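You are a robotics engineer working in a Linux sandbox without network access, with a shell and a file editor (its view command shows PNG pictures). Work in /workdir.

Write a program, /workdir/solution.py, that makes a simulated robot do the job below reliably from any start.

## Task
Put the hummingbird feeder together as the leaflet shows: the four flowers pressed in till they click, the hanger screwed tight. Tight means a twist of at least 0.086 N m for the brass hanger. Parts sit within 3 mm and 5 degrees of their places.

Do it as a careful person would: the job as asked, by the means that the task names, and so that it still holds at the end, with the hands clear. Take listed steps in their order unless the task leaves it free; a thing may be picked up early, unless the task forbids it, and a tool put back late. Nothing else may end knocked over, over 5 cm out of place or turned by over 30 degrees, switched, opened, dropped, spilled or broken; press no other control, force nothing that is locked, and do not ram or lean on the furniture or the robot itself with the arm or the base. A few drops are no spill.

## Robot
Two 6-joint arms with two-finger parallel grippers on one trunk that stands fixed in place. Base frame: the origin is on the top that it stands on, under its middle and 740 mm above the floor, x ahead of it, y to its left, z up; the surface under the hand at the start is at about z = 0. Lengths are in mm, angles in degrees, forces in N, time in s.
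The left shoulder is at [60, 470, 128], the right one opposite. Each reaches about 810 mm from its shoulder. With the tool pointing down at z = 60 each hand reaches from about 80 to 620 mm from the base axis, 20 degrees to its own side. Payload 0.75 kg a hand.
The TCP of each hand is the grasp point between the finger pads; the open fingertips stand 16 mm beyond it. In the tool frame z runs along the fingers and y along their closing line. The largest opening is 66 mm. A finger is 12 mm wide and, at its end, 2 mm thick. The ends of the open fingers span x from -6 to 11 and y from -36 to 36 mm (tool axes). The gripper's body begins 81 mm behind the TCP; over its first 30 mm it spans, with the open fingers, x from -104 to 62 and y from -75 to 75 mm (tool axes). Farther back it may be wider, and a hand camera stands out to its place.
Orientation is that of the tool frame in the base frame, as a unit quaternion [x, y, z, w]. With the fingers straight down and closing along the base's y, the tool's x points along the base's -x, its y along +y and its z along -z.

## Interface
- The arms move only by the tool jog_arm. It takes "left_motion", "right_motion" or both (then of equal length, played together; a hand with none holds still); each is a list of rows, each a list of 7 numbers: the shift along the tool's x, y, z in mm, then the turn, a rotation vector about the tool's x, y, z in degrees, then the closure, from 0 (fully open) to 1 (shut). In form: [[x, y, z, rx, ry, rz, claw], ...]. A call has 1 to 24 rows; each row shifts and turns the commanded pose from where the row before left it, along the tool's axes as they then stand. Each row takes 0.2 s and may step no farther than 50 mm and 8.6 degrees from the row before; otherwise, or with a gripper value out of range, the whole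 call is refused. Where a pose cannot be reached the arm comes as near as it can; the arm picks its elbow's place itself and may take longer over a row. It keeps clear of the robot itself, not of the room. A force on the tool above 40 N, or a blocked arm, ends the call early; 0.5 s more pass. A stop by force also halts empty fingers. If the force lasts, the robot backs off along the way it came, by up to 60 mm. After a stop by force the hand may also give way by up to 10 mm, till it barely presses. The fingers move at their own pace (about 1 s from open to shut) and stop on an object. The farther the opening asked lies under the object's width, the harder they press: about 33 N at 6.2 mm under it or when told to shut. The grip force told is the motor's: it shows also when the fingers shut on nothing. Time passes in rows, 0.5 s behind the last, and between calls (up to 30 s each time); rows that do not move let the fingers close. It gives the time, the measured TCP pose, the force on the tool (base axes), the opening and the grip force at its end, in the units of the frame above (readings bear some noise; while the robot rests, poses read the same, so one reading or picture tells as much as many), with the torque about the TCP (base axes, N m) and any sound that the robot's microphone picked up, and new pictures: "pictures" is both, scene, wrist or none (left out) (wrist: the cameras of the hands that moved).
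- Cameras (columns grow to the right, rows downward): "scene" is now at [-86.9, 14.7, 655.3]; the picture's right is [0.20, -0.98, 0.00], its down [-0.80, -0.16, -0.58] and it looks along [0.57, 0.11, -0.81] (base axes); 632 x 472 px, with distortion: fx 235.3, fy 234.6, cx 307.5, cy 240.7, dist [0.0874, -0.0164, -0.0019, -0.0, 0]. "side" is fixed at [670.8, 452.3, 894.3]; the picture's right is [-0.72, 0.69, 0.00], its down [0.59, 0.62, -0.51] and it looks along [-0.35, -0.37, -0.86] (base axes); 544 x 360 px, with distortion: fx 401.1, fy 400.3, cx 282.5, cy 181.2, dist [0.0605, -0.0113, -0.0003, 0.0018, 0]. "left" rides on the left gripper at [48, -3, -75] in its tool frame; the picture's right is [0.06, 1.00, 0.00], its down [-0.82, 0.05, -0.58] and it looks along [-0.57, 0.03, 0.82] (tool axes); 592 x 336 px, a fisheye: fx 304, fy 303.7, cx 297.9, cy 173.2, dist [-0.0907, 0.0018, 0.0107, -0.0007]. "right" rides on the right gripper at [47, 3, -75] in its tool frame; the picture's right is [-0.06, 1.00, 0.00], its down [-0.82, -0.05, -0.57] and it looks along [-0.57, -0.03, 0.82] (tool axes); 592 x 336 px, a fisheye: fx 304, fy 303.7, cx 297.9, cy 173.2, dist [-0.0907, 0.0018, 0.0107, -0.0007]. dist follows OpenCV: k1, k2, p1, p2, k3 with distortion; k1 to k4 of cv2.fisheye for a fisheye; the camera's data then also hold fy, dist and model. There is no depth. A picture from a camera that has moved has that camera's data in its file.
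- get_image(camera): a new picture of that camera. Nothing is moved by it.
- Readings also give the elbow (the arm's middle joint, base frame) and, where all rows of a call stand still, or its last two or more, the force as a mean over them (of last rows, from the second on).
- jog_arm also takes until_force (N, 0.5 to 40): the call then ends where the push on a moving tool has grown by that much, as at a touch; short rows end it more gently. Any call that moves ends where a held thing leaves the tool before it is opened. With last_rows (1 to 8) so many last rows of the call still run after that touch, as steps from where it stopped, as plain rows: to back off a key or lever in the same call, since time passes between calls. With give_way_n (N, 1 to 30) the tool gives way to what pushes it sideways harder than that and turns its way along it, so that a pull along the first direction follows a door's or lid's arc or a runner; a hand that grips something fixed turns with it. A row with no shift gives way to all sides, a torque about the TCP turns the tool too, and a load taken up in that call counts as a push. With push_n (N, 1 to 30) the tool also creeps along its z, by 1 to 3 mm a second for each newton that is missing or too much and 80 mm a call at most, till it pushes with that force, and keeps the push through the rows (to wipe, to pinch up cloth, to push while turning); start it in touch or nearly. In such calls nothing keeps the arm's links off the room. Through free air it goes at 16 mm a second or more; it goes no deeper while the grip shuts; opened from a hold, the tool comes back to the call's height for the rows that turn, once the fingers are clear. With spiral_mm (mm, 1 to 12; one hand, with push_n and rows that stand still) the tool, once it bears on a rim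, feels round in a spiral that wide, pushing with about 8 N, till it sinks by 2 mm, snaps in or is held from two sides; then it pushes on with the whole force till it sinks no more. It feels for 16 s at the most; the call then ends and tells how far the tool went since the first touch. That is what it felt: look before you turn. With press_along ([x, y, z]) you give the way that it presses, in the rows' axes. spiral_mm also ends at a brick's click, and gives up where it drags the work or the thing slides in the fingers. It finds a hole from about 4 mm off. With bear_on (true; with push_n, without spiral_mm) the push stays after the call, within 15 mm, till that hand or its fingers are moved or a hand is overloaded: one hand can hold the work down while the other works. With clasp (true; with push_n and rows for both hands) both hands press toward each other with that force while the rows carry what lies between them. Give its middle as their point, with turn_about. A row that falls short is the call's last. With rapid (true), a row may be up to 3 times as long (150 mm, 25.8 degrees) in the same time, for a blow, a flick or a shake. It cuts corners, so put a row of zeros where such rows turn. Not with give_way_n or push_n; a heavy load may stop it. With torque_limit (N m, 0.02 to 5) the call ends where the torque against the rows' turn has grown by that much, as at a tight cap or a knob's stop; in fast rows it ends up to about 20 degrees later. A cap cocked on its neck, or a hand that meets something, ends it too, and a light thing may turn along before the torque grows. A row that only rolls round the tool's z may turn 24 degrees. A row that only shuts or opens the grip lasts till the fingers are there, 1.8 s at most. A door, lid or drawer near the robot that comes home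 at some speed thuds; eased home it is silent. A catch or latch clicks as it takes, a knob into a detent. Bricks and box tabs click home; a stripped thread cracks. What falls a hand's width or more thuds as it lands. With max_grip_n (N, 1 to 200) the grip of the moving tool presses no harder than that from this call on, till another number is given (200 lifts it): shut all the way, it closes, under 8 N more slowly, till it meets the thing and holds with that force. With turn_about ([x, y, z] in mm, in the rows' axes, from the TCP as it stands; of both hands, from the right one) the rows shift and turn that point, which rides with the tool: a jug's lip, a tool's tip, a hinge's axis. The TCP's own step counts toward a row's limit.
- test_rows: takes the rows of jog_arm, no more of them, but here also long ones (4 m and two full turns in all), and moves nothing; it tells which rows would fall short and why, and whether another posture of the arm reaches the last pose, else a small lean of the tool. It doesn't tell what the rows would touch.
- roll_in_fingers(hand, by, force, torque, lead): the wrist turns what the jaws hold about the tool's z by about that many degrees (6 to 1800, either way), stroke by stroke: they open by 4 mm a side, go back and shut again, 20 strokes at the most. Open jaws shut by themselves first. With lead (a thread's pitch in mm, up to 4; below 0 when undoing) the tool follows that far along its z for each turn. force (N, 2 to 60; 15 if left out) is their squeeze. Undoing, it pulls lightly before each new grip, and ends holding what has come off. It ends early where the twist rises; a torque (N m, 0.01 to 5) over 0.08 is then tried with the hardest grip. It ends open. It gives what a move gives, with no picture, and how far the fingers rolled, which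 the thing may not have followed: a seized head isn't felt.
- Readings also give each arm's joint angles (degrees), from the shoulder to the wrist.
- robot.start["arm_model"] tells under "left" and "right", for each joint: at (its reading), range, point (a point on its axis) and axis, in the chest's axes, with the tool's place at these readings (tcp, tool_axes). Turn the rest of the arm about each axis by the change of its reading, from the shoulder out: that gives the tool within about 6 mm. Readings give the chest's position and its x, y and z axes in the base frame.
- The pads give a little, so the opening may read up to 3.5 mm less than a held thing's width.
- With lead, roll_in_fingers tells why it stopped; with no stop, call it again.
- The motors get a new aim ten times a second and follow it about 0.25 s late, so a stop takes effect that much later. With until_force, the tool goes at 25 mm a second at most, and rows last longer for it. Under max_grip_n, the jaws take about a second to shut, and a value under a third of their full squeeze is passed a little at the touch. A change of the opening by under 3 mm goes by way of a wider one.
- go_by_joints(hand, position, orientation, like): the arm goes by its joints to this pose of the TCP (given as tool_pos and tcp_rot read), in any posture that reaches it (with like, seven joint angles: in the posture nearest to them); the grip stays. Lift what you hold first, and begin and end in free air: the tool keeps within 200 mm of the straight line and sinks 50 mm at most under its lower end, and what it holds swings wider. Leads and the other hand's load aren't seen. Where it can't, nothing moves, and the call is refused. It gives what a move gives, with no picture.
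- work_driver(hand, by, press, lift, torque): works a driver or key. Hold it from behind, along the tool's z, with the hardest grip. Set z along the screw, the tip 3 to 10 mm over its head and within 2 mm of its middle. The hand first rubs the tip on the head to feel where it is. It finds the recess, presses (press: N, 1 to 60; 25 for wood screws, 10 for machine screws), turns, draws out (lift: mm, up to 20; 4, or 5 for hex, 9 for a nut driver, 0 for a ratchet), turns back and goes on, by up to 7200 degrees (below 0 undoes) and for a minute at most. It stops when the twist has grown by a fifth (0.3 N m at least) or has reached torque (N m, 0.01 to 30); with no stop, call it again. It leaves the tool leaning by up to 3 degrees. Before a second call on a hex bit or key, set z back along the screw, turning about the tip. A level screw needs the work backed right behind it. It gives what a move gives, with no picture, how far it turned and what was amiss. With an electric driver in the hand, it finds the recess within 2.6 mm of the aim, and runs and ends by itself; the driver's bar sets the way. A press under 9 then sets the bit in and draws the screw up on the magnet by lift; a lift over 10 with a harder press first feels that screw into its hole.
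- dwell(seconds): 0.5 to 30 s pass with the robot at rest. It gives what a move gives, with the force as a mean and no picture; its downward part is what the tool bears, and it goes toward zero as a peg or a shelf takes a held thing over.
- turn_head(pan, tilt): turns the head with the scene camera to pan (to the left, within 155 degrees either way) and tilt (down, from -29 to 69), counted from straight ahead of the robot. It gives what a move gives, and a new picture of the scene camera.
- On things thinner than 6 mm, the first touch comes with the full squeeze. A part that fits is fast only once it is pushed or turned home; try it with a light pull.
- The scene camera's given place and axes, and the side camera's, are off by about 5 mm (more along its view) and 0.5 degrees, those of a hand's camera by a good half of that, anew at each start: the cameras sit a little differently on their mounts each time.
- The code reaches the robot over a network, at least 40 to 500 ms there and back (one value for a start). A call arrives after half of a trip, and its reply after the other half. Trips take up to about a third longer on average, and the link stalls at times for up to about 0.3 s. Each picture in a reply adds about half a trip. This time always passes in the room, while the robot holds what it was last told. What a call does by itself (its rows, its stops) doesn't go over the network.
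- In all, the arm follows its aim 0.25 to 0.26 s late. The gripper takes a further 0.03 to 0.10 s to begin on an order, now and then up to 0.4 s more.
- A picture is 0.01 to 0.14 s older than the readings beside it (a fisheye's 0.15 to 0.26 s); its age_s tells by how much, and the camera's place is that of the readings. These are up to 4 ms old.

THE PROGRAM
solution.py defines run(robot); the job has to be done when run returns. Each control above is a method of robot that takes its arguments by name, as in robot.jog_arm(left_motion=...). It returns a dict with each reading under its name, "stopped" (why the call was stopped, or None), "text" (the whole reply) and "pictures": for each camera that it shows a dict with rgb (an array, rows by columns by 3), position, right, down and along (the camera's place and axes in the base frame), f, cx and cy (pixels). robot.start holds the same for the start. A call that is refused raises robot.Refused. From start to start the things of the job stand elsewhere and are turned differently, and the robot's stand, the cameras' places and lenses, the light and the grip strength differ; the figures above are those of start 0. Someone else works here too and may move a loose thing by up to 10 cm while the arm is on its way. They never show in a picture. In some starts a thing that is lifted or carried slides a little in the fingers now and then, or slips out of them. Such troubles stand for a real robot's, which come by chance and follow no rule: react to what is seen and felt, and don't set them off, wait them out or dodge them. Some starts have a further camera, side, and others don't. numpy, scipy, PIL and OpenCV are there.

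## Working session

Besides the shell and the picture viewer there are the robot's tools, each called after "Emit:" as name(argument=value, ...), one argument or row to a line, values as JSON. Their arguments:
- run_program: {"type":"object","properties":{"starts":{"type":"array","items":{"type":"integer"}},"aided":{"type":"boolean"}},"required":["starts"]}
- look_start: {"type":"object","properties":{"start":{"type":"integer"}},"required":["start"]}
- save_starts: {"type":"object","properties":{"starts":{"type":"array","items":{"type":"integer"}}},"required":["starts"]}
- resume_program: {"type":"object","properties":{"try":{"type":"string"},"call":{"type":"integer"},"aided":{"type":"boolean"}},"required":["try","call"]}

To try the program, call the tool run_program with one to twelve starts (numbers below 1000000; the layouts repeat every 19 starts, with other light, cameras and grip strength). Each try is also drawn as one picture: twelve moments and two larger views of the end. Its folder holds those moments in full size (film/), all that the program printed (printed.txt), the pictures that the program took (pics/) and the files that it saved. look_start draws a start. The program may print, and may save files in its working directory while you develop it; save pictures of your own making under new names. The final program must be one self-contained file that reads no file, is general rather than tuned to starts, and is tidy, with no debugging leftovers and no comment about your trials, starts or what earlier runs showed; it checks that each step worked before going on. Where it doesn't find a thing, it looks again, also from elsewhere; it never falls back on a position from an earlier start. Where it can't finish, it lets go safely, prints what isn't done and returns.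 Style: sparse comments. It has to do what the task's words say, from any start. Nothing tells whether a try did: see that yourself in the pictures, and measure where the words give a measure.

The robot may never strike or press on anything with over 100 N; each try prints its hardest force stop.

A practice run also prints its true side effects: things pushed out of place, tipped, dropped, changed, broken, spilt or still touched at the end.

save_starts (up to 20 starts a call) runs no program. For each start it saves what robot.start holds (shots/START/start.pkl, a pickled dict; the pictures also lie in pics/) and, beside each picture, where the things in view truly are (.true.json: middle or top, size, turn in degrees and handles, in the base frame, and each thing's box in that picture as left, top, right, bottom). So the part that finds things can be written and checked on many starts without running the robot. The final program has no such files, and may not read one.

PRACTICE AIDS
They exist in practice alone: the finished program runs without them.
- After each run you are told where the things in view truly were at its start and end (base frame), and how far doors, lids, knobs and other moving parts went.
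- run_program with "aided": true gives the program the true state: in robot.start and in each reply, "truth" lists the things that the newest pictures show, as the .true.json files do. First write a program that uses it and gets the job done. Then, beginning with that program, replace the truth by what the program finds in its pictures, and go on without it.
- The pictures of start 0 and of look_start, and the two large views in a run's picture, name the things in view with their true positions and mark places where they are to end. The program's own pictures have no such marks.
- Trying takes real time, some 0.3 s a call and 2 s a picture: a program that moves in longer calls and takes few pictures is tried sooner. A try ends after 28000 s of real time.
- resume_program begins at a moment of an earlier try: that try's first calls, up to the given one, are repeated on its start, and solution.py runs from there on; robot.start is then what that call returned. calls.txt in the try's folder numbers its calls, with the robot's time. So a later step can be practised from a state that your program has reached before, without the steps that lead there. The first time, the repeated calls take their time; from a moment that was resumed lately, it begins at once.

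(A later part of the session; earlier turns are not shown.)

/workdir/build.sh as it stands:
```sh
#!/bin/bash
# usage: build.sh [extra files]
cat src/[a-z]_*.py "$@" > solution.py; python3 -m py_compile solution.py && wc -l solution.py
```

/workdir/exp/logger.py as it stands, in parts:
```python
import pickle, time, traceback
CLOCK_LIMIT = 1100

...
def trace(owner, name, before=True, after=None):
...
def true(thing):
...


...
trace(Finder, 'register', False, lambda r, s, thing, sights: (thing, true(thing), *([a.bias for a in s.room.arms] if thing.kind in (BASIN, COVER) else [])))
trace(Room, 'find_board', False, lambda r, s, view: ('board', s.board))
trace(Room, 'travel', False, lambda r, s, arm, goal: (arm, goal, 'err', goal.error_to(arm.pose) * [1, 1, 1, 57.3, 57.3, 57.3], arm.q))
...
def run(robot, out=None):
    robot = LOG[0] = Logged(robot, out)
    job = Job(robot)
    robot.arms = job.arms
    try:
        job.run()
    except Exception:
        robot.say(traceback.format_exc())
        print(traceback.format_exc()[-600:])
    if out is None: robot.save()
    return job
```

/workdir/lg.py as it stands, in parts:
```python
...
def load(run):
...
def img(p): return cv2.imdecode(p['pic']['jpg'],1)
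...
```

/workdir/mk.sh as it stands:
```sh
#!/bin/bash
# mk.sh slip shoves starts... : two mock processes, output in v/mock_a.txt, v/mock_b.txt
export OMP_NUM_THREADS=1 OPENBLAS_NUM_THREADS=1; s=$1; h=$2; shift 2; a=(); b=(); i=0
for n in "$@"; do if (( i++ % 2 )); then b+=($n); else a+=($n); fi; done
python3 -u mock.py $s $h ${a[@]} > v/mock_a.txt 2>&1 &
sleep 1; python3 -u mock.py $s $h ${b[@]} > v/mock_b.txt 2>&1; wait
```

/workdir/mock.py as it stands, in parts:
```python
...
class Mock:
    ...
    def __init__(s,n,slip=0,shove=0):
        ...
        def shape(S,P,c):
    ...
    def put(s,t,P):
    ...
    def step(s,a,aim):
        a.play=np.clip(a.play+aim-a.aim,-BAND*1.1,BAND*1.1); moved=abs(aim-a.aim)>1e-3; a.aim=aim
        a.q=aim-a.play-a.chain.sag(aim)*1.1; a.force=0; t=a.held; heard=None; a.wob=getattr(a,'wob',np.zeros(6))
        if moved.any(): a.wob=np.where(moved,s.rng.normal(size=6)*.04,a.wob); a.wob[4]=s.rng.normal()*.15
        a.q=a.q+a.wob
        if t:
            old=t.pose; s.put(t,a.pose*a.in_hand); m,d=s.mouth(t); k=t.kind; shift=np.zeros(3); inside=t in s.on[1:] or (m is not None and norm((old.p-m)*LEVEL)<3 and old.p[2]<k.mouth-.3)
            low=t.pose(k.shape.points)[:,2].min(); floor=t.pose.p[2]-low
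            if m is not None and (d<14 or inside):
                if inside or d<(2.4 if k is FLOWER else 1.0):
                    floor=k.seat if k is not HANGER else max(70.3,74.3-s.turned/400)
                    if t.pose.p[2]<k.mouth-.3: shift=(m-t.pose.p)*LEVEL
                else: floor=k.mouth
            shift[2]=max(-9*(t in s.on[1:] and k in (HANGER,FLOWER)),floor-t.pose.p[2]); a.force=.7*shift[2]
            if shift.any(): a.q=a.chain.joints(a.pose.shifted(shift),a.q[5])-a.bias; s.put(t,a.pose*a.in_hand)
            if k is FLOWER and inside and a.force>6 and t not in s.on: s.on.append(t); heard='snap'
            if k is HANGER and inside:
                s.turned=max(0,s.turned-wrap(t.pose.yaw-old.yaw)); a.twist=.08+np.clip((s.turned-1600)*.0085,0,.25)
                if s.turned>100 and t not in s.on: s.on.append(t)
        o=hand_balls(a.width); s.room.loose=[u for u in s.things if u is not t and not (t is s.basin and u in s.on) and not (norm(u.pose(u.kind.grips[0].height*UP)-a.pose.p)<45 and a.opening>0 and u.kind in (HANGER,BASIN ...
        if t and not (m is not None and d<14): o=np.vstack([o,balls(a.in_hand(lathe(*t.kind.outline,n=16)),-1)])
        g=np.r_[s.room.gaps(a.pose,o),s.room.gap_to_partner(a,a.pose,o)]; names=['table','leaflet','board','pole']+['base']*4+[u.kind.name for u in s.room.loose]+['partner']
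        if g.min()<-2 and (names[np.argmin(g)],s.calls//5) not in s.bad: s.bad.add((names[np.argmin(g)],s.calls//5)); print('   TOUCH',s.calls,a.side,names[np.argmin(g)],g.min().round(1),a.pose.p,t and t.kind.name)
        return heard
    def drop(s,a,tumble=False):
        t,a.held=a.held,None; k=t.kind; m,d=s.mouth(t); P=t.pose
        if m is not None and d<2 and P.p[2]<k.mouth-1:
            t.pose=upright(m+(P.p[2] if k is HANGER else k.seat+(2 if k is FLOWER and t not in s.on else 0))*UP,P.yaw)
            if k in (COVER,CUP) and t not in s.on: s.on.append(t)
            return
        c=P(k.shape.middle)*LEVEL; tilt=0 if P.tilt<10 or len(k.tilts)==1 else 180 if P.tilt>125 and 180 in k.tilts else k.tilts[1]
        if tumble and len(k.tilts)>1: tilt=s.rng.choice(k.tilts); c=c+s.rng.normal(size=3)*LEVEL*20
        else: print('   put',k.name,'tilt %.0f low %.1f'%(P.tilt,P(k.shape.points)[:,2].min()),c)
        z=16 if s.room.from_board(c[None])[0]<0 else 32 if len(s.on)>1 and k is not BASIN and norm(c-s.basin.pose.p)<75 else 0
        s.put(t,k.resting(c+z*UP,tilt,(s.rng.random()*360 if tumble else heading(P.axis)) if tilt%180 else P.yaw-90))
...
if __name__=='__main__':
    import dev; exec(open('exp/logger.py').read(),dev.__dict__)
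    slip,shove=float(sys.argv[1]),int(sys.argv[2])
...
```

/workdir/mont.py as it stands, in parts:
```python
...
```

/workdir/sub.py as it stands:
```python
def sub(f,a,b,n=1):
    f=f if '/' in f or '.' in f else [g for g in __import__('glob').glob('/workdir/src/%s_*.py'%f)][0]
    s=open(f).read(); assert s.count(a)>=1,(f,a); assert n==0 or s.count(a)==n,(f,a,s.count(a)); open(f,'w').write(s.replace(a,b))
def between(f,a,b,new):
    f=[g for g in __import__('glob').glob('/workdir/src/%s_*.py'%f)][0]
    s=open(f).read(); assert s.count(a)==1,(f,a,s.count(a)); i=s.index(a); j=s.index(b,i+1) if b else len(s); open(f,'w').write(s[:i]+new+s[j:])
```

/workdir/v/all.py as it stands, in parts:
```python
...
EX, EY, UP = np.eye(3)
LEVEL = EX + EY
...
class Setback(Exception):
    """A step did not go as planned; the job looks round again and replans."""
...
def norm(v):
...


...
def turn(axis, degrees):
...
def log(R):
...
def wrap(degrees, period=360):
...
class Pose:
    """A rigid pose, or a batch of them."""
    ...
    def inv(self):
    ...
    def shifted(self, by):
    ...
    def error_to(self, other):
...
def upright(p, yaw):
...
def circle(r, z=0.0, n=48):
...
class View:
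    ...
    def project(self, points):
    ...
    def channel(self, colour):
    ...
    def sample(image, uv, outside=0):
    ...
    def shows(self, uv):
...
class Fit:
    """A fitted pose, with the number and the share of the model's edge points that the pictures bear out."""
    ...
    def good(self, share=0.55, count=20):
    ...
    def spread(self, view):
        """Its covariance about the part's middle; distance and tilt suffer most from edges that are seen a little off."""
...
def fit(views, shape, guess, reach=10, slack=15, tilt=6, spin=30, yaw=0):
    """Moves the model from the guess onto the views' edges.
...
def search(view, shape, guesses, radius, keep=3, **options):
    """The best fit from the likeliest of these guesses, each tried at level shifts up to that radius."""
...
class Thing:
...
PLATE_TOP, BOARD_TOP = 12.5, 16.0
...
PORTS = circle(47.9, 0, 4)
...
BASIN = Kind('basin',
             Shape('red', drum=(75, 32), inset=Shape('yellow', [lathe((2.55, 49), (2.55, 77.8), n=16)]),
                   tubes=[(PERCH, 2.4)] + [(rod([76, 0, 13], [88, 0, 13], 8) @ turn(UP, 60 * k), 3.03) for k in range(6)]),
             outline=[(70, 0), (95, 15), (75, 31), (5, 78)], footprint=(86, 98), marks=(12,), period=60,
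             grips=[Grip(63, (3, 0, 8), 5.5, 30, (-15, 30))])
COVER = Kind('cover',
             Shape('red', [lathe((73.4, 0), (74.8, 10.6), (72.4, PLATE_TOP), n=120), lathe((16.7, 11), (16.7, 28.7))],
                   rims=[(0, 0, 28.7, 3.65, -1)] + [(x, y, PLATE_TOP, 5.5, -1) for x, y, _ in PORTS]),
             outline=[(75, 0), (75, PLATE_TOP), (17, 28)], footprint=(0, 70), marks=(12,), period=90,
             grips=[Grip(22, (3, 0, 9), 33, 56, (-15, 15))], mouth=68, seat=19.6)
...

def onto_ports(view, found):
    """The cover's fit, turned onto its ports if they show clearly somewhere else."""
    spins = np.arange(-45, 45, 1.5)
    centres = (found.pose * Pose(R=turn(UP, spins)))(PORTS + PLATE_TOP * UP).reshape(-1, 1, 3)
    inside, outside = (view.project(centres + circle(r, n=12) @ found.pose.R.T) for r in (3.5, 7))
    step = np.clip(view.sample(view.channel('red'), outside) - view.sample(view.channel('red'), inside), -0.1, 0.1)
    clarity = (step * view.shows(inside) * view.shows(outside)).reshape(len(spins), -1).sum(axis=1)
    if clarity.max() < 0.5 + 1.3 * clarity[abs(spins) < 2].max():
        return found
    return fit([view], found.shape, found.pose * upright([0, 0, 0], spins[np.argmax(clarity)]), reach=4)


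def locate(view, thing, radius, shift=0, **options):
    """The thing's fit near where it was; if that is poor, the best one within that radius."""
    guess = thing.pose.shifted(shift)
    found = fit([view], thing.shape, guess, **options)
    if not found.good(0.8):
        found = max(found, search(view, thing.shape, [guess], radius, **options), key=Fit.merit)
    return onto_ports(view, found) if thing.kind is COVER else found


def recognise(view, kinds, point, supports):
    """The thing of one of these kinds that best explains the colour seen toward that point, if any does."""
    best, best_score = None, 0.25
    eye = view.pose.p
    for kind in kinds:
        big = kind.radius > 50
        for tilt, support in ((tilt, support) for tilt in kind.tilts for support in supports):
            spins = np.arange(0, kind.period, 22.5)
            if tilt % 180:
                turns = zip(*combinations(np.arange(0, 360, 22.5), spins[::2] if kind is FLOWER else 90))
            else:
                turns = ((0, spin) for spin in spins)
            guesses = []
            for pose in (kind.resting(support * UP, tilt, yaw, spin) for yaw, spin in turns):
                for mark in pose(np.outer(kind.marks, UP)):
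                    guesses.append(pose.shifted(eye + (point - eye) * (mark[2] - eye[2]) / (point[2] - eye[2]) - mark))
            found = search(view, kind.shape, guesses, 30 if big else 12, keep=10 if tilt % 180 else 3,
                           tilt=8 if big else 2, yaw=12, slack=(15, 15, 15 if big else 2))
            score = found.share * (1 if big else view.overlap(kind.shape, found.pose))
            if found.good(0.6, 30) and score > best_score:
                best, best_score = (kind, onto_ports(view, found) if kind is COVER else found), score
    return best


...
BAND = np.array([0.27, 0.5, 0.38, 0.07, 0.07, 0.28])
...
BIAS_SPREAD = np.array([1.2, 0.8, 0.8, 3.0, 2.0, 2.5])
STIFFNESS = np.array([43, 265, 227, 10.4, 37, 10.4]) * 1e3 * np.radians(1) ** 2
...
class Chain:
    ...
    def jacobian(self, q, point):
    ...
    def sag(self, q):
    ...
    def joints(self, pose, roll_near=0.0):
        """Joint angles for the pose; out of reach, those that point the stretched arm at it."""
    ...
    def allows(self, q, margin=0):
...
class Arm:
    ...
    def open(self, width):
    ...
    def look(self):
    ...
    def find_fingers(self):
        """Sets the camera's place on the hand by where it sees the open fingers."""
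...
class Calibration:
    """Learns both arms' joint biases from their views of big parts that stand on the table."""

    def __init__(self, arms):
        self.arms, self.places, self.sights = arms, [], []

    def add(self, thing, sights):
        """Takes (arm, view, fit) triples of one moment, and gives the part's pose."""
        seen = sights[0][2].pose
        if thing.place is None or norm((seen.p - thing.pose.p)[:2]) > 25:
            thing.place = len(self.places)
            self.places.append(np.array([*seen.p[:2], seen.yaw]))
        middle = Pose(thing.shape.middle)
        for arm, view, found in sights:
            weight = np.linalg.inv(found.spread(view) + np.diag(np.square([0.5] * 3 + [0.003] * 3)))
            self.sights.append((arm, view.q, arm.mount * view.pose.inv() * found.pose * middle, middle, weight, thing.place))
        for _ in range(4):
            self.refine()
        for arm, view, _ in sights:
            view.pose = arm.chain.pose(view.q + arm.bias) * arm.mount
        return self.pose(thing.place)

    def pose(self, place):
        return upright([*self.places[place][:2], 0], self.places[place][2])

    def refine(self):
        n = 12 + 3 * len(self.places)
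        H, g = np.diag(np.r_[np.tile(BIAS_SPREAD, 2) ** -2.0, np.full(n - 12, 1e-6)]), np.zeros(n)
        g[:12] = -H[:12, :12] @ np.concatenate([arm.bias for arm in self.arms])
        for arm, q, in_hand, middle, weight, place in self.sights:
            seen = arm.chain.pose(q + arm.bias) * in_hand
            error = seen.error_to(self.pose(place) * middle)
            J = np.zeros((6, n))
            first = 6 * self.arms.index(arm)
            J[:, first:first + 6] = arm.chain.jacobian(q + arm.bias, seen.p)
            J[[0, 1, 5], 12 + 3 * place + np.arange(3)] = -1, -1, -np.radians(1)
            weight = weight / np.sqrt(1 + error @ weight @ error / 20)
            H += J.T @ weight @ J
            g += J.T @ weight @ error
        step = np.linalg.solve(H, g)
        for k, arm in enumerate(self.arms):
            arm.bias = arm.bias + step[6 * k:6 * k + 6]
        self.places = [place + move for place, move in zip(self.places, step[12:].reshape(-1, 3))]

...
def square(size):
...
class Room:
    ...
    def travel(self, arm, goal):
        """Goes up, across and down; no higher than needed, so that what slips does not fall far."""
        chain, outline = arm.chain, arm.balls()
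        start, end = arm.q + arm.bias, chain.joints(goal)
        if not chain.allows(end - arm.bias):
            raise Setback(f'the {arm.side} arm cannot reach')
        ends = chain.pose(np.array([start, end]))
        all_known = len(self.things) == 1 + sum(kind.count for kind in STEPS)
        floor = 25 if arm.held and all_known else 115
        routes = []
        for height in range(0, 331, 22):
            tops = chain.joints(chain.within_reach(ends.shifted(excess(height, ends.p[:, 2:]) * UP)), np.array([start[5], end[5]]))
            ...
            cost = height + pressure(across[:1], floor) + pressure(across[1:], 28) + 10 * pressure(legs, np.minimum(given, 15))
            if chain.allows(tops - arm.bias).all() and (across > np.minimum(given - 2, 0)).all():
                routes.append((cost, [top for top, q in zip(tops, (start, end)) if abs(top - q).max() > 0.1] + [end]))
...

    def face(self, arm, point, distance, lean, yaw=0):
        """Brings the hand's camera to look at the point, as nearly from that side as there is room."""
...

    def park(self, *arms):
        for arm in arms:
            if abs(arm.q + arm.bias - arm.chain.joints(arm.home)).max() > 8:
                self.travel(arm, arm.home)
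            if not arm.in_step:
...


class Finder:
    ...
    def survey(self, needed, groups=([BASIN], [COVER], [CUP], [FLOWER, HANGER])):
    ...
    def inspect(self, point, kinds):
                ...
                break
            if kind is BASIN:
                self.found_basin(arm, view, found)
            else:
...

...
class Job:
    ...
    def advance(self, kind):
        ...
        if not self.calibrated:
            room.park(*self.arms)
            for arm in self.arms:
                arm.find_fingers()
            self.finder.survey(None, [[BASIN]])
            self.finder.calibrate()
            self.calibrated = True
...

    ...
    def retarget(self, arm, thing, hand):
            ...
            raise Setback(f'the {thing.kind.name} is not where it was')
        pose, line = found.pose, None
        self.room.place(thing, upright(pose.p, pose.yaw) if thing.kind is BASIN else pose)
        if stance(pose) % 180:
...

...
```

View /workdir/v/s.png

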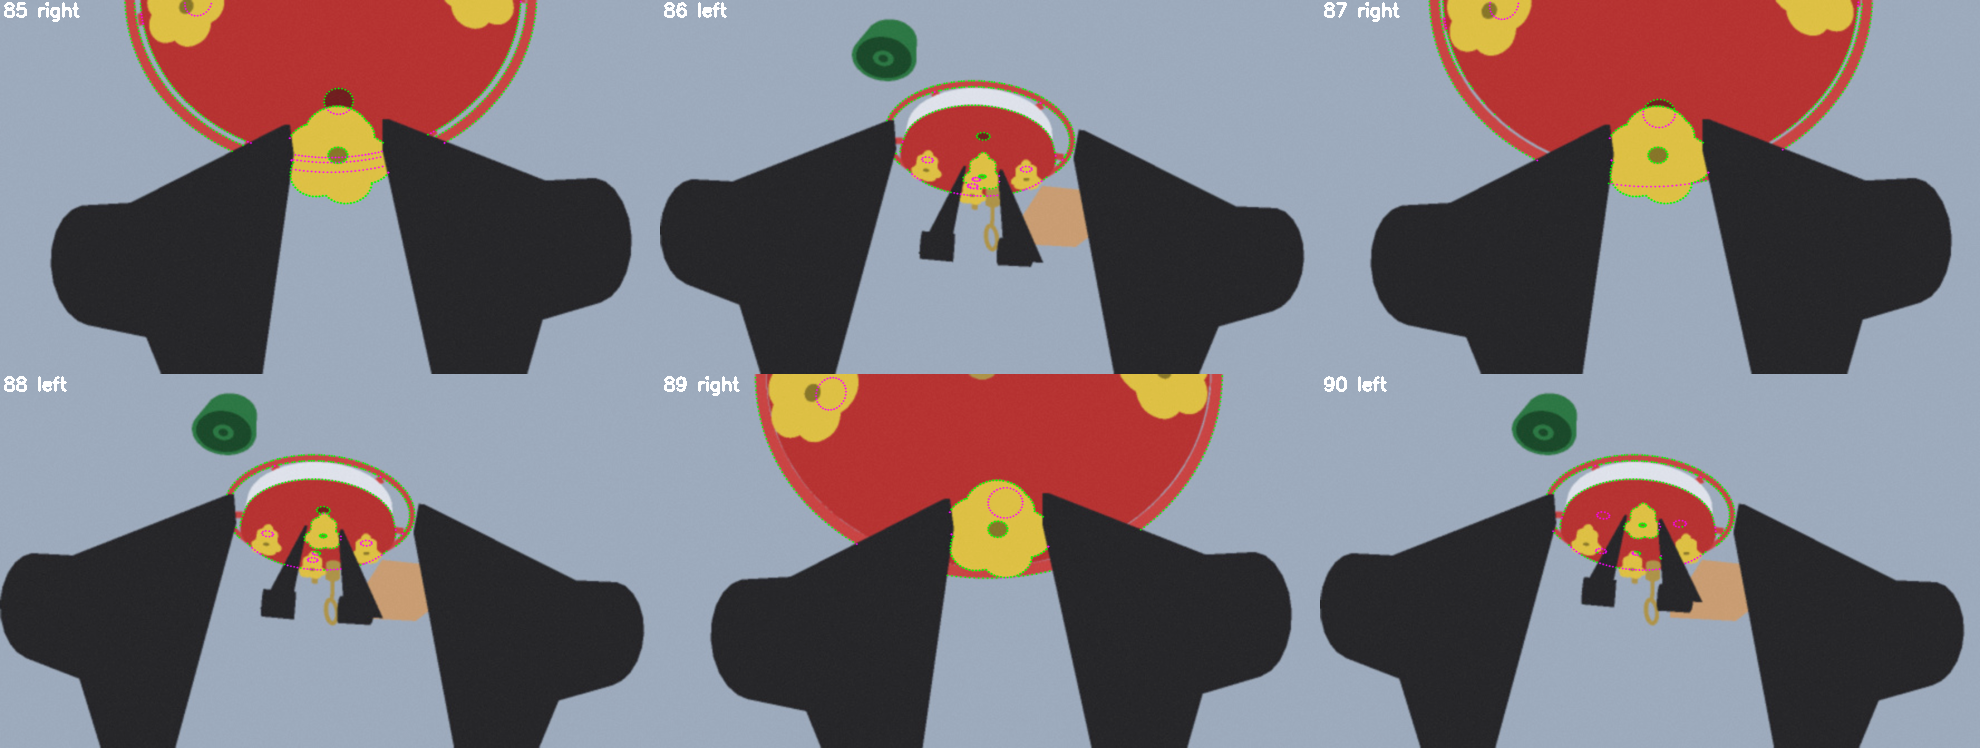

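```bash
cd /workdir && python3 - <<'E'
from sub import *
sub('c',"""    if not found.good(0.8):
        found = max(found, search(view, thing.shape, [guess], radius, **options), key=Fit.merit)
    return onto_ports(view, found) if thing.kind is COVER else found""","""    if found.good(0.8):
        return found
    return max(found, search(view, thing.shape, [guess], radius, **options), key=Fit.merit)""")
sub('g',"        pose, line = found.pose, None\n","        pose, line = (onto_ports(view, found) if thing.kind is COVER else found).pose, None\n")
sub('exp/logger.py',"CLOCK_LIMIT = 1100","CLOCK_LIMIT = 1500")
sub('exp/logger.py',"print(traceback.format_exc()[-600:])","print(traceback.format_exc()[-200:])")
E
grep -v "check_hold" v/m12/notes.txt | head -75 | cut -c1-170; python3 - <<'E'
import json,glob,cv2,numpy as np
T=json.load(open(glob.glob('/workdir/shots/12/pics/*scene.true.json')[0]))['things']
for t in T: print(t['name'],t['centre'],t.get('size'),t['yaw'],t['tilt'])
import pickle
from lg import img
L=pickle.load(open('/workdir/v/m12/log.pkl','rb')); a=img([p for p in L['pics'] if p['h']=='scene'][0]); b=cv2.imread(glob.glob('/workdir/shots/12/pics/*scene.png')[0])
cv2.imwrite('/workdir/v/a.png',cv2.resize(np.hstack([a,b]),None,fx=1.4,fy=1.4))
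E
```

```text
[0 0s p-1] advance cover
[1 3s p-1]  travel -> left <300.1 470.0 228.0 y180 t180.0> err [-0.  -0.4  0.  -0.1  0.  -0. ] [ -0.  -22.5 112.6  -0.1  90.   -0. ]
[3 9s p-1]  travel -> right <300.1 -470.0 228.0 y180 t180.0> err [ 0.3 -0.2  0.   0.1 -0.1 -0. ] [ -0.1 -22.5 112.6   0.1  89.8  -0.1]
[5 11s p0]  find_fingers -> left [0. 0. 0.]
[6 11s p1]  find_fingers -> right [0. 0. 0.]
[6 11s p1]  survey None ((basin))
[7 13s p2]   find_board -> board <180.4 -183.1 0.0 y88 t0.0>
[7 13s p2]   inspect [180.  84.  12.] (basin)
[8 16s p2]    travel -> left <134.6 236.2 136.3 y107 t150.0> err [-0.   0.1 -0.4  0.1  0.   0. ] [-72.1 -38.5 146.1  -0.5  42.5   1. ]
[9 16s p3]    recognise -> [195.  51.  12.] (p3 basin fit<188.4 63.5 13.0 y-4 t1.0> 0.71/149)
[9 16s p3]    register -> basin<185.2 70.9 0.0 y-4 t0.0>  [ 0.   0.4  0.7 -0.2  0.7 -0.1] [0. 0. 0. 0. 0. 0.]
[9 16s p3]  calibrate
[10 18s p3]   travel -> left <139.4 223.0 144.3 y107 t150.0> err [ 0.  -0.1 -0.2 -0.1 -0.1 -0. ] [-72.  -36.2 142.4  -0.2  41.8   1. ]
[11 22s p3]   travel -> right <192.7 -88.6 144.4 y-88 t150.0> err [-0.8 -1.2 -1.5 -0.4  0.2  0. ] [ 64.2  -4.5 117.1  20.1  42.6 -39.6]
[13 22s p5]   locate -> p4 basin fit<183.6 74.5 7.7 y19 t2.0> 0.86/216
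[13 22s p5]   locate -> p5 basin fit<186.1 79.9 -8.0 y-15 t5.3> 0.87/212
[13 22s p5]   register -> basin<148.9 77.5 0.0 y-12 t0.0>  [-2.6 -0.2  0.7 -2.5  3.   4. ] [-0.4 -0.8  0.3  6.1  3.6 -4.1]
[14 25s p5]   travel -> left <200.7 238.4 130.0 y73 t145.0> err [-1.8  0.4 -0.2  0.1  0.4 -0.2] [-32.5 -21.3 137.6 -37.4  55.7  88.2]
[15 26s p5]   travel -> right <167.0 -81.2 144.4 y-84 t150.0> err [-0.3  0.2 -0.1  0.1  0.   0.1] [ 68.4  -3.8 116.9  14.3  38.6 -35.8]
[17 26s p7]   locate -> p6 basin fit<160.1 64.4 20.7 y20 t4.4> 0.89/186
[17 26s p7]   locate -> p7 basin fit<152.2 76.1 -3.2 y-17 t1.3> 0.88/221
[17 26s p7]   register -> basin<113.6 73.1 0.0 y-8 t0.0>  [-9.5 -0.2  0.8  1.   3.1  2.7] [ 2.5 -1.9  1.1  6.3  4.4 -6.5]
[18 31s p7]   travel -> left <25.0 190.8 157.6 y128 t155.0> err [ 0.4  0.5 -0.4  0.1 -0.   0. ] [-102.6  -21.7  128.6   23.5   58.7  -72.2]
[19 32s p7]   travel -> right <176.6 -61.1 157.8 y-66 t155.0> err [ 0.2 -0.  -0.2 -0.  -0.  -0. ] [ 62.9   5.3 102.   15.6  54.1 -51.5]
[21 32s p9]   locate -> p8 basin fit<118.4 72.8 -0.4 y-4 t2.0> 0.87/222
[21 32s p9]   locate -> p9 basin fit<113.8 71.7 4.0 y-22 t0.4> 0.97/250
[21 32s p9]   register -> basin<102.0 69.6 0.0 y-9 t0.0>  [-11.8  -0.3   1.1   1.2   2.4   1.1] [  2.7  -1.6   0.9   7.1   5.2 -10.1]
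[21 32s p9]  survey cover
[22 38s p9]   travel -> left <300.1 470.0 228.0 y180 t180.0> err [ 0.7 -0.1  0.  -0.  -0.1 -0.1] [ 11.8 -22.1 111.4  -1.2  87.5  -1. ]
[23 42s p9]   travel -> right <300.1 -470.0 228.0 y180 t180.0> err [ 0.3  0.2 -0.2  0.   0.1  0.1] [ -2.7 -20.8 111.6  -7.1  84.8  10.1]
[24 43s p10]   forget basin<102.0 69.6 0.0 y-9 t0.0>
[24 43s p10]   inspect [180.  84.  12.] (basin)
[25 46s p10]    travel -> left <134.6 236.2 136.3 y107 t150.0> err [0.5 0.  0.  0.  0.  0.2] [-60.2 -38.2 144.9  -1.7  40.1  -0.1]
[26 46s p11]    recognise -> [102.  69.  12.] (p11 basin fit<102.3 71.4 -0.6 y12 t1.5> 0.96/221)
[26 46s p11]    register -> basin<100.2 69.7 0.0 y12 t0.0>  [-12.4   0.1   0.7   1.3   2.7  -0.4] [  2.8  -1.5   0.8   7.2   5.4 -10.6]
[26 46s p11]   inspect [285. 351.  12.] (cover)
[27 49s p11]    travel -> left <227.3 383.5 148.5 y152 t175.0> err [ 0.  -0.5  0.1 -0.1 -0.1 -0.1] [-15.  -35.1 135.9  -1.4  70.6   1.1]
[28 49s p12]    recognise -> [261. 315.  12.] (p12 cover fit<262.1 308.7 1.5 y80 t0.3> 1.00/206)
[28 49s p12]    register -> cover<262.0 308.6 0.0 y80 t0.0>  [-12.5   0.    0.8   1.4   2.6  -0.7] [  2.8  -1.4   0.7   7.2   5.3 -10.6]
[28 49s p12]   inspect [153. 282.  14.] (ant guard cup)
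[29 52s p12]    travel -> left <117.5 357.9 180.8 y116 t175.0> err [-0.3  1.1 -0.1  0.2  0.1  0.1] [-50.1 -50.  136.6  -1.5  85.1   1.6]
[30 52s p13]    recognise -> [114. 267.  14.] (p13 ant guard cup fit<112.4 270.6 1.5 y-4 t0.4> 1.00/131)
[30 52s p13]    register -> cup<112.4 270.6 1.5 y-4 t0.4> 
[30 52s p13]   inspect [ 132. -303.   12.] (flower hanger)
[31 55s p13]    travel -> right <106.3 -367.9 186.0 y-113 t180.0> err [ 0.4  0.4  0.3  0.2 -0.1 -0.1] [ 62.7 -47.6 135.2  -7.2  87.6   9.6]
[32 55s p14]    recognise -> [  81. -318.   12.] (p14 flower fit<81.6 -321.6 -0.8 y6 t2.3> 1.00/49)
[32 55s p14]    register -> flower<81.6 -321.6 -0.8 y6 t2.3> 
[32 55s p14]   inspect [ 303. -189.   12.] (flower hanger)
[33 58s p14]    travel -> right <253.1 -249.9 142.7 y-131 t170.0> err [ 0.  -0.3 -0.2 -0.   0.   0. ] [ 45.8 -14.8 123.7  -7.1  56.5  10.1]
[34 58s p15]    recognise -> [ 243. -183.   12.] (p15 flower fit<241.9 -188.7 -1.9 y38 t3.0> 1.00/54)
[34 58s p15]    register -> flower<241.9 -188.7 -1.9 y38 t3.0> 
[34 58s p15]    recognise -> [ 354. -162.   12.] (p15 flower fit<352.1 -164.1 -4.9 y-17 t2.1> 1.00/48)
[34 58s p15]    register -> flower<352.1 -164.1 -4.9 y-17 t2.1> 
[34 58s p15]   inspect [354.   9.  12.] (flower hanger)
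[35 62s p15]    travel -> left <266.8 56.4 126.8 y153 t160.0> err [-0.5 -1.5  1.  -0.3 -0.2 -0.4] [-56.7  12.6  94.6  14.3  54.7 -47.5]
[36 62s p16]    recognise -> [249. -48.  12.] (p16 flower fit<245.9 -38.7 3.4 y55 t0.5> 1.00/58)
[36 62s p16]    register -> flower<245.9 -38.7 3.4 y55 t0.5> 
[36 62s p16]   inspect [ 420. -195.   12.] (flower hanger)
[37 64s p16]    travel -> right <358.7 -244.4 142.7 y-143 t170.0> err [ 0.   0.6  0.2  0.  -0.2  0.2] [ 34.3   0.2 107.9  -7.2  57.1  10.2]
[38 64s p17]    recognise -> [ 366. -177.   12.] None
[38 64s p17]    recognise -> [ 348. -186.   12.] None
[38 64s p17]   inspect [ 183. -114.   12.] (flower hanger)
[39 67s p17]    travel -> right <159.2 -189.0 142.7 y-109 t170.0> err [ 0.5  0.2 -0.3 -0.  -0.  -0.1] [ 67.6 -13.8 122.8  -7.2  56.4  10.2]
[40 67s p18]    recognise -> [ 270. -168.   12.] None
[40 67s p18]    recognise -> [ 129. -129.   12.] (p18 hanger fit<130.1 -136.9 15.8 y96 t1.9> 0.97/76)
[40 67s p18]    register -> hanger<130.1 -136.9 15.8 y96 t1.9> 
[40 67s p18]  basin_spot -> [200.  80.   0.] 62.51 222.05
[40 67s p18]  basin_spot -> [200.  80.   0.] 62.51 222.05
[40 67s p18]  plan -> 0 (grip63 -10) <200.0 80.0 0.0 y0 t0.0> <201.1 75.8 70.4 y105 t170.0> True
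[40 67s p18]  grasp left basin<100.2 69.7 0.0 y12 t0.0> grip63 <104.1 71.7 70.4 y-153 t170.0>
[41 70s p18]   travel -> right <300.1 -470.0 228.0 y180 t180.0> err [ 0.6  0.5 -0.   0.1 -0.2  0.2] [ -2.8 -21.1 111.9  -7.1  84.4  10.5]
[42 74s p18]   travel -> left <113.3 76.5 129.4 y-153 t170.0> err [ 0.7 -0.2 -0.2 -0.1  0.   0.2] [ -64.8    8.    98.7  -11.7   67.4 -100.8]
[43 74s p19]   locate -> p19 basin fit<97.4 69.0 3.0 y12 t0.5> 1.00/280
[44 76s p19]   line -> left <105.0 73.2 95.0 y-153 t170.0> err [-0.1 -0.7  0.  -0.1 -0.1 -0.1] F [0 0 0]
[45 76s p20]   locate -> p20 basin fit<97.9 68.8 3.1 y12 t0.5> 1.00/299
feeder basin [188.0, 85.0, 39.0] [190.0, 187.0, 78.0] -94.0 0
feeder cover [296.0, 356.0, 14.0] [153.0, 153.0, 28.0] 4.0 0
ant guard cup [158.0, 284.0, 11.0] [48.0, 48.0, 22.0] -44.0 0
brass hanger [189.0, -114.0, 58.0] [36.0, 19.0, 83.0] -100.0 0
feeder flower [305.0, -188.0, 12.0] [28.0, 28.0, 24.0] 166.0 0
feeder flower [423.0, -194.0, 12.0] [28.0, 28.0, 24.0] -106.0 0
feeder flower [356.0, 9.0, 12.0] [28.0, 28.0, 24.0] 140.0 0
feeder flower [137.0, -300.0, 12.0] [28.0, 28.0, 24.0] -11.0 0
feeder leaflet [532.0, 138.0, 133.0] [420.0, 193.0, 265.0] -88.0 0
drying board [188.0, -184.0, 14.0] [210.0, 130.0, 28.0] -92.0 0
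```

View /workdir/v/a.png

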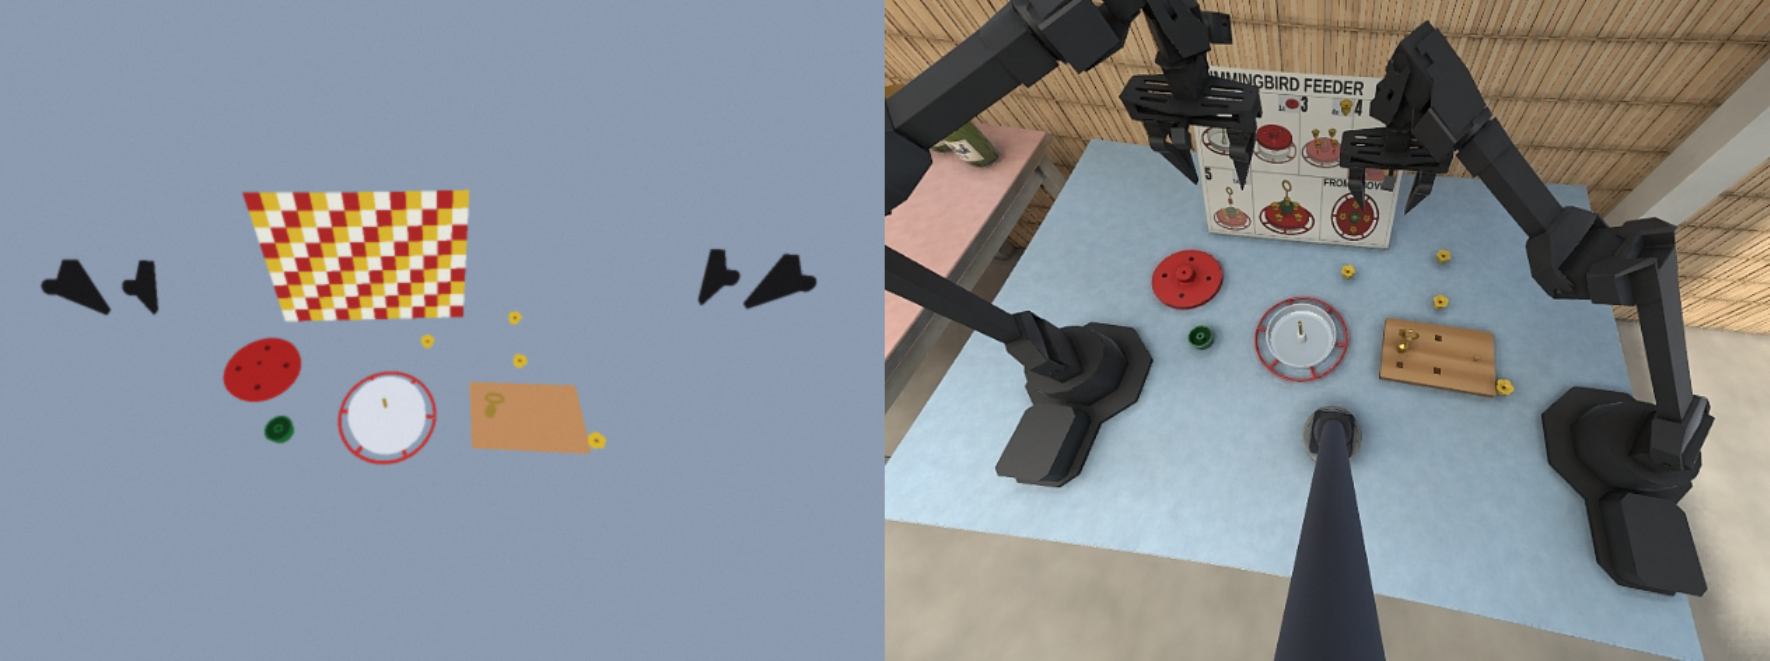

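```bash
cd /workdir && python3 show.py v/m12 3-8
```

```text
(no output)
```

View /workdir/v/s.png

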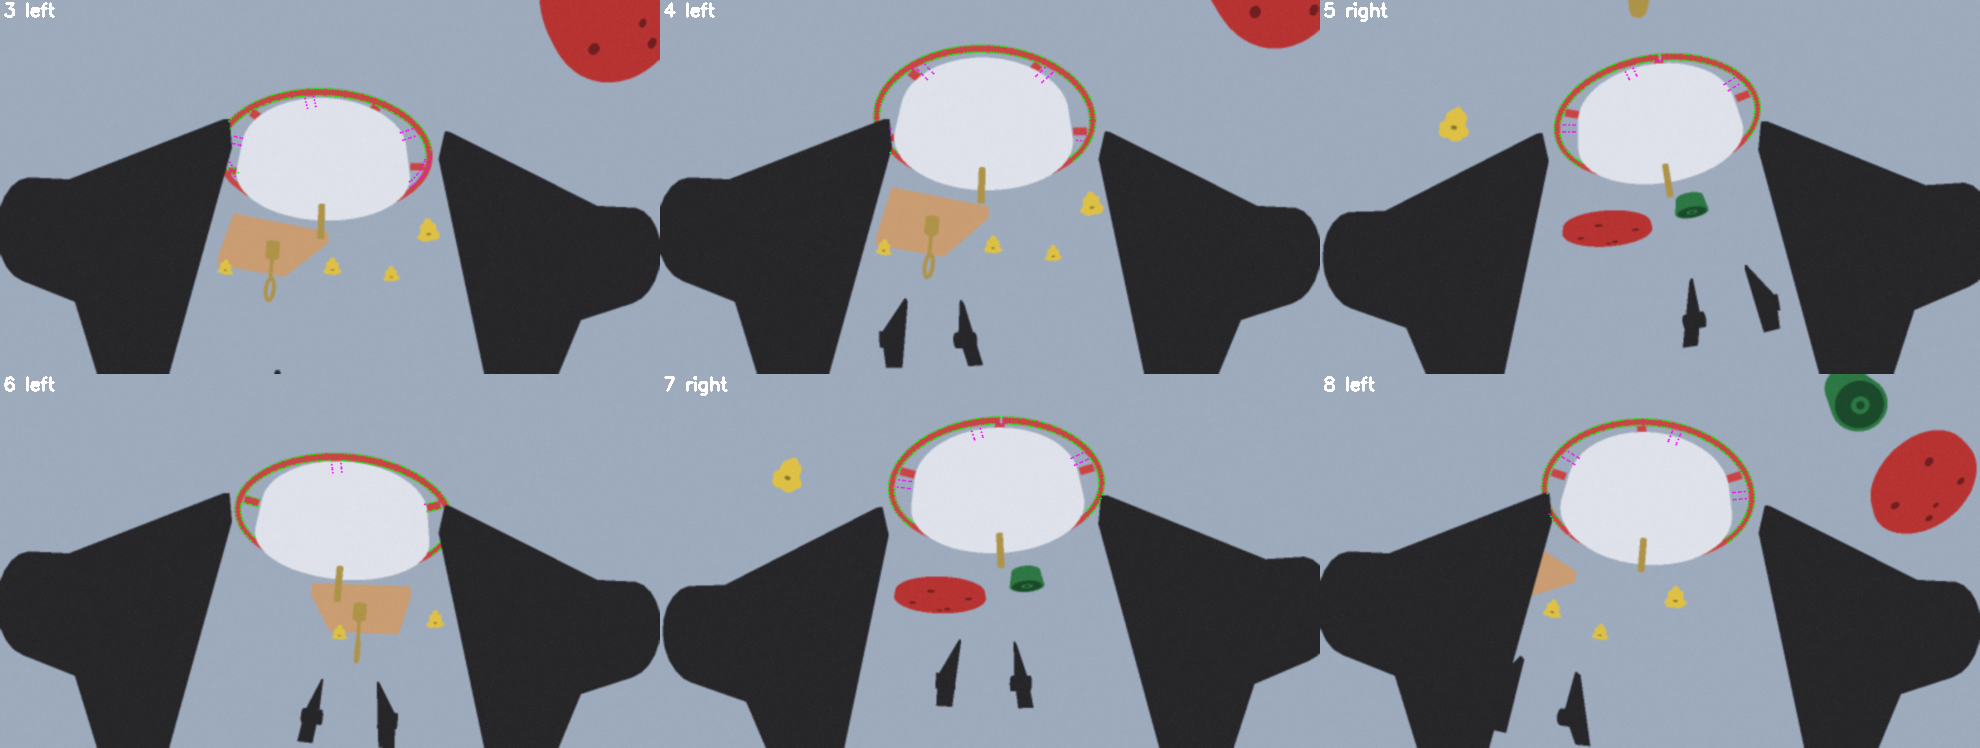

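```bash
cd /workdir && python3 - <<'E'
from sub import *
between('c',"def onto_ports(","def locate(",'''def turned_right(view, kind, found):
    """The fit of the basin or the cover, turned onto its spokes or ports if they show clearly somewhere else."""
    if kind is BASIN:
        spokes = np.vstack([circle(r, 14, 6) for r in (79, 82, 85, 87)])
        red, other = np.vstack([spokes, spokes]), np.vstack([spokes @ turn(UP, 5), spokes @ turn(UP, -5)])
    elif kind is COVER:
        red, other = ((PORTS[:, None] + circle(r, PLATE_TOP, 12)).reshape(-1, 3) for r in (7.5, 3.5))
    else:
        return found
    spins = np.arange(-kind.period / 2, kind.period / 2, 1.5)
    red, other = (view.project((found.pose * Pose(R=turn(UP, spins)))(points)) for points in (red, other))
    step = np.clip(view.sample(view.channel('red'), red) - view.sample(view.channel('red'), other), -0.1, 0.1)
    clarity = (step * view.shows(red) * view.shows(other)).sum(axis=1)
    if clarity.max() < 0.5 + 1.3 * clarity[abs(spins) < 2].max():
        return found
    return fit([view], found.shape, found.pose * upright([0, 0, 0], spins[np.argmax(clarity)]), reach=6, spin=3)


''')
sub('c',"(kind, onto_ports(view, found) if kind is COVER else found)","(kind, turned_right(view, kind, found))")
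sub('g',"(onto_ports(view, found) if thing.kind is COVER else found).pose","turned_right(view, thing.kind, found).pose")
between('d',"    def __init__(self, arms):\n        self.arms, self.places",None,'''    def __init__(self, arms):
        self.arms, self.places, self.sights = arms, [], []
        for arm in arms:
            arm.bias = np.zeros(6)

    def add(self, thing, sights):
        """Takes (arm, view, fit) triples of one moment; False if they contradict the earlier ones and are left out."""
        seen, kept = sights[0][2].pose, len(self.sights)
        if thing.place is None or norm((seen.p - thing.pose.p)[:2]) > 25:
            thing.place = len(self.places)
            self.places.append(np.array([*seen.p[:2], seen.yaw]))
        middle = Pose(thing.shape.middle)
        for arm, view, found in sights:
            weight = np.linalg.inv(found.spread(view) + np.diag(np.square([0.5] * 3 + [0.003] * 3)))
            self.sights.append((arm, view.q, arm.mount * view.pose.inv() * found.pose * middle, middle, weight, thing.place))
        agreed = self.solve() < 250
        if not agreed:
            del self.sights[kept:]
            self.solve()
        for arm, view, _ in sights:
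            view.pose = arm.chain.pose(view.q + arm.bias) * arm.mount
        return agreed

    def pose(self, place):
        return upright([*self.places[place][:2], 0], self.places[place][2])

    def solve(self):
        """Gives the worst view's squared misfit."""
        n = 12 + 3 * len(self.places)
        for _ in range(5):
            H, g, worst = np.diag(np.r_[np.tile(BIAS_SPREAD, 2) ** -2.0, np.full(n - 12, 1e-6)]), np.zeros(n), 0
            g[:12] = -H[:12, :12] @ np.concatenate([arm.bias for arm in self.arms])
            for arm, q, in_hand, middle, weight, place in self.sights:
                seen = arm.chain.pose(q + arm.bias) * in_hand
                error = seen.error_to(self.pose(place) * middle)
                J = np.zeros((6, n))
                first = 6 * self.arms.index(arm)
                J[:, first:first + 6] = arm.chain.jacobian(q + arm.bias, seen.p)
                J[[0, 1, 5], 12 + 3 * place + np.arange(3)] = -1, -1, -np.radians(1)
                misfit = error @ weight @ error
                weighted = J.T @ weight / np.sqrt(1 + misfit / 20)
                H, g, worst = H + weighted @ J, g + weighted @ error, max(worst, misfit)
            step = np.linalg.solve(H, g)
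            for k, arm in enumerate(self.arms):
                arm.bias = arm.bias + step[6 * k:6 * k + 6]
            self.places = [place + move for place, move in zip(self.places, step[12:].reshape(-1, 3))]
        return worst
''')
between('e',"            if kind is BASIN:\n                self.found_basin",None,'''            if kind is not BASIN:
                room.loose.append(Thing(kind, found.pose))
            elif not room.feeder:
                room.feeder.append(Thing(kind, upright(found.pose.p * LEVEL, found.pose.yaw)))
            self.basin_seen |= kind is BASIN
            self.register(room.feeder[0] if kind is BASIN else room.loose[-1], [(arm, view, found)])

    def register(self, thing, sights):
        """Takes a thing's pose from (arm, view, fit) triples; True if they also served to calibrate the arms."""
        for _, _, found in sights:
            spin = (found.pose.inv() * thing.pose).yaw
            found.pose = found.pose * upright([0, 0, 0], spin - wrap(spin, thing.kind.period))
        pose = sights[0][2].pose
        on_table = thing.kind is BASIN or thing.kind is COVER and pose.p[2] < 8 and pose.tilt < 4
        used = on_table and self.calibration.add(thing, sights)
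        if on_table:
            pose = self.calibration.pose(thing.place) if used else upright(pose.p * LEVEL, pose.yaw)
        self.room.place(thing, pose)
        return used

    def calibrate(self):
        """Each hand looks at its own fingers, then both look at the basin together from several sides."""
        room = self.room
        room.park(*room.arms)
        for arm in room.arms:
            arm.find_fingers()
        room.feeder, self.basin_seen, self.calibration = [], False, Calibration(room.arms)
        self.survey(None, [[BASIN]])
        basin = room.feeder[0]
        for yaw, lean in ((0, 30), (-35, 35), (35, 25)):
            for arm in room.arms:
                room.face(arm, basin.pose(20 * UP), 290, lean, yaw)
            views = [(arm, arm.look()) for arm in room.arms]
            sights = [(arm, view, turned_right(view, BASIN, locate(view, basin, 120, tilt=8))) for arm, view in views]
            if not all(found.good(0.6, 100) for _, _, found in sights) or not self.register(basin, sights):
                raise Setback('the views of the basin do not agree')
''')
between('g',"            room.park(*self.arms)\n            for arm in self.arms:\n                arm.find_fingers()","            self.finder.calibrate()","")
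sub('e',"            if chain.allows(tops - arm.bias).all() and (across > np.minimum(given - 2, 0)).all():","            if chain.allows(tops - arm.bias).all() and (np.minimum(across, legs + 3) > np.minimum(given - 2, 0)).all():")
sub('e',"""    def park(self, *arms):
        for arm in arms:
""","""    def park(self, *arms):
        \"\"\"The hand that is farther from the feeder leaves first.\"\"\"
        for arm in sorted(arms, key=lambda arm: -sum(norm(arm.pose.p - part.pose.p) for part in self.feeder)):
""")
sub('exp/logger.py',"trace(Room, 'find_board'","trace(Calibration, 'solve', False, lambda r, s: (r,))\ntrace(Room, 'find_board'")
sub('mock.py',"""a.force=.7*shift[2]
            if shift.any(): a.q=a.chain.joints(a.pose.shifted(shift),a.q[5])-a.bias; s.put(t,a.pose*a.in_hand)""","""ax=[0,1,2] if shift[:2].any() and shift[2] else [0,1] if shift[:2].any() else [2]
            if shift.any():
                Jp=a.chain.jacobian(a.q+a.bias,t.pose.p)[ax]; F=np.zeros(3); F[ax]=np.linalg.solve(Jp/STIFFNESS@Jp.T,shift[ax]); a.force=F[2]
                a.q=a.q+F[ax]@Jp/STIFFNESS; s.put(t,a.pose*a.in_hand)""")
E
./mk.sh 0 0 1 3 6 7 8 12 0 2; cat v/mock_a.txt v/mock_b.txt | grep -v "grasp\|Fitted" | cut -c1-150; grep -h "solve ->" v/m{1,3,6,12}/notes.txt | awk '{printf "%s ", $NF}'
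```

```text
== start 1
   put basin tilt 1 low -0.6 [213.59  17.22   0.  ]
   TOUCH 69 right cover -5.8 [261.6   15.67  42.55] None
   TOUCH 85 right cover -7.9 [213.17 -31.62  53.57] flower
   TOUCH 105 right cover -3.7 [165.75  15.46  44.73] None
   TOUCH 124 right cover -6.1 [212.22  62.71  42.81] None
The feeder is put together.
== end 1 on 8 turned 1631 clock 608 calls 272 pics 123 real 32 bias err 0.54
== start 6
   put basin tilt 1 low 0.4 [223.9    6.59   0.  ]
   TOUCH 69 right cover -3.3 [208.  -40.7  45.1] None
   TOUCH 88 right cover -7.2 [268.18  -8.52  41.13] None
   TOUCH 107 right cover -7.1 [171.54  20.06  41.67] None
   TOUCH 126 right cover -7.2 [233.74  53.94  41.04] None
The feeder is put together.
== end 6 on 8 turned 1631 clock 641 calls 284 pics 132 real 32 bias err 0.67
== start 8
   put basin tilt 1 low -0.4 [234.73   7.29   0.  ]
   TOUCH 96 left cover -4.8 [220.91 -35.65  43.95] None
   TOUCH 116 right cover -7.9 [284.84  -6.14  52.98] flower
   TOUCH 138 right cover -5.1 [186.06  16.22  43.55] None
The feeder is put together.
== end 8 on 8 turned 1631 clock 636 calls 287 pics 129 real 32 bias err 0.41
== start 0
   put basin tilt 0 low 0.4 [369.16 -58.19   0.  ]
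   TOUCH 71 right cover -2.8 [ 344.73 -100.63   45.48] None
   put basin tilt 0 low 0.1 [217.72   1.24   0.  ]
   TOUCH 107 right cover -4.5 [231.85  48.19  43.74] None
   TOUCH 125 right cover -8.0 [269.38 -10.96  51.29] flower
   TOUCH 145 right cover -7.8 [176.64  12.08  50.94] flower
The feeder is put together.
== end 0 on 8 turned 1630 clock 666 calls 293 pics 130 real 35 bias err 0.28
== start 3
   put basin tilt 1 low -0.1 [264.35 -92.     0.  ]
   TOUCH 70 right cover -3.8 [299.9  -58.19  44.47] None
   put basin tilt 1 low 0.2 [219.26 -31.57   0.  ]
   TOUCH 125 right basin -2.3 [257.38 -54.22  45.03] None
   TOUCH 145 right cover -4.0 [173.49  -2.87  44.08] None
The feeder is put together.
== end 3 on 8 turned 1631 clock 649 calls 290 pics 130 real 34 bias err 0.9
== start 7
   put basin tilt 0 low 0.2 [223.29  12.12   0.  ]
   TOUCH 72 right cover -4.5 [208.66 -35.86  43.74] None
   TOUCH 90 left cover -3.5 [234.77  60.62  45.27] None
   TOUCH 111 right cover -6.6 [174.71  21.97  41.56] None
Setback: the flower does not sit right
   TOUCH 153 right cover -8.9 [271.54  -6.59  40.03] None
The feeder is put together.
== end 7 on 8 turned 1630 clock 695 calls 313 pics 144 real 35 bias err 0.62
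== start 12
   put basin tilt 1 low -0.4 [221.67  28.19   0.  ]
   TOUCH 74 left cover -4.0 [196.54  70.47  44.02] None
   TOUCH 95 right cover -3.7 [177.67   4.55  44.77] None
   TOUCH 114 right cover -2.8 [242.81 -13.59  45.53] None
   TOUCH 133 right basin -5.0 [258.85  50.25  42.84] None
The feeder is put together.
== end 12 on 8 turned 1631 clock 654 calls 287 pics 126 real 31 bias err 0.43
== start 2
   put basin tilt 0 low -0.3 [221.35  27.78   0.  ]
   put basin tilt 0 low 0.4 [220.67   9.07   0.  ]
   put flower tilt 98 low 0.3 [433.8   83.47   0.  ]
   TOUCH 118 left cover -3.2 [264.19  47.25  42.6 ] None
   TOUCH 138 right cover -3.1 [254.15 -26.29  45.73] None
   TOUCH 156 right cover -3.7 [185.43  42.49  44.64] None
The feeder is put together.
== end 2 on 8 turned 1625 clock 692 calls 309 pics 138 real 40 bias err 0.22
0.01 0.15 0.31 0.53 0.51 0.50 0.12 0.12 4.30 5.99 8.24 8.27 8.28 0.32 0.67 1.74 1.79 1.76 2.06 0.08 0.49 1.53 4.44 3.99 4.04 
```

```bash
cd /workdir && python3 - <<'E'
from sub import *
sub('mock.py',"        t,a.held=a.held,None; k=t.kind;","        a.play=np.clip(a.aim-a.chain.sag(a.aim)*1.1-a.q,-BAND*1.1,BAND*1.1); t,a.held=a.held,None; k=t.kind;")
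sub('mock.py',"if t and not (m is not None and d<14): o=","if t and not (m is not None and (d<14 or inside)): o=")
E
./build.sh exp/logger.py; (nice ./mk.sh 0 0 4 5 9 10 11 13 14 15 16 17 18 > /dev/null 2>&1 &)
```

```text
1785 solution.py
```

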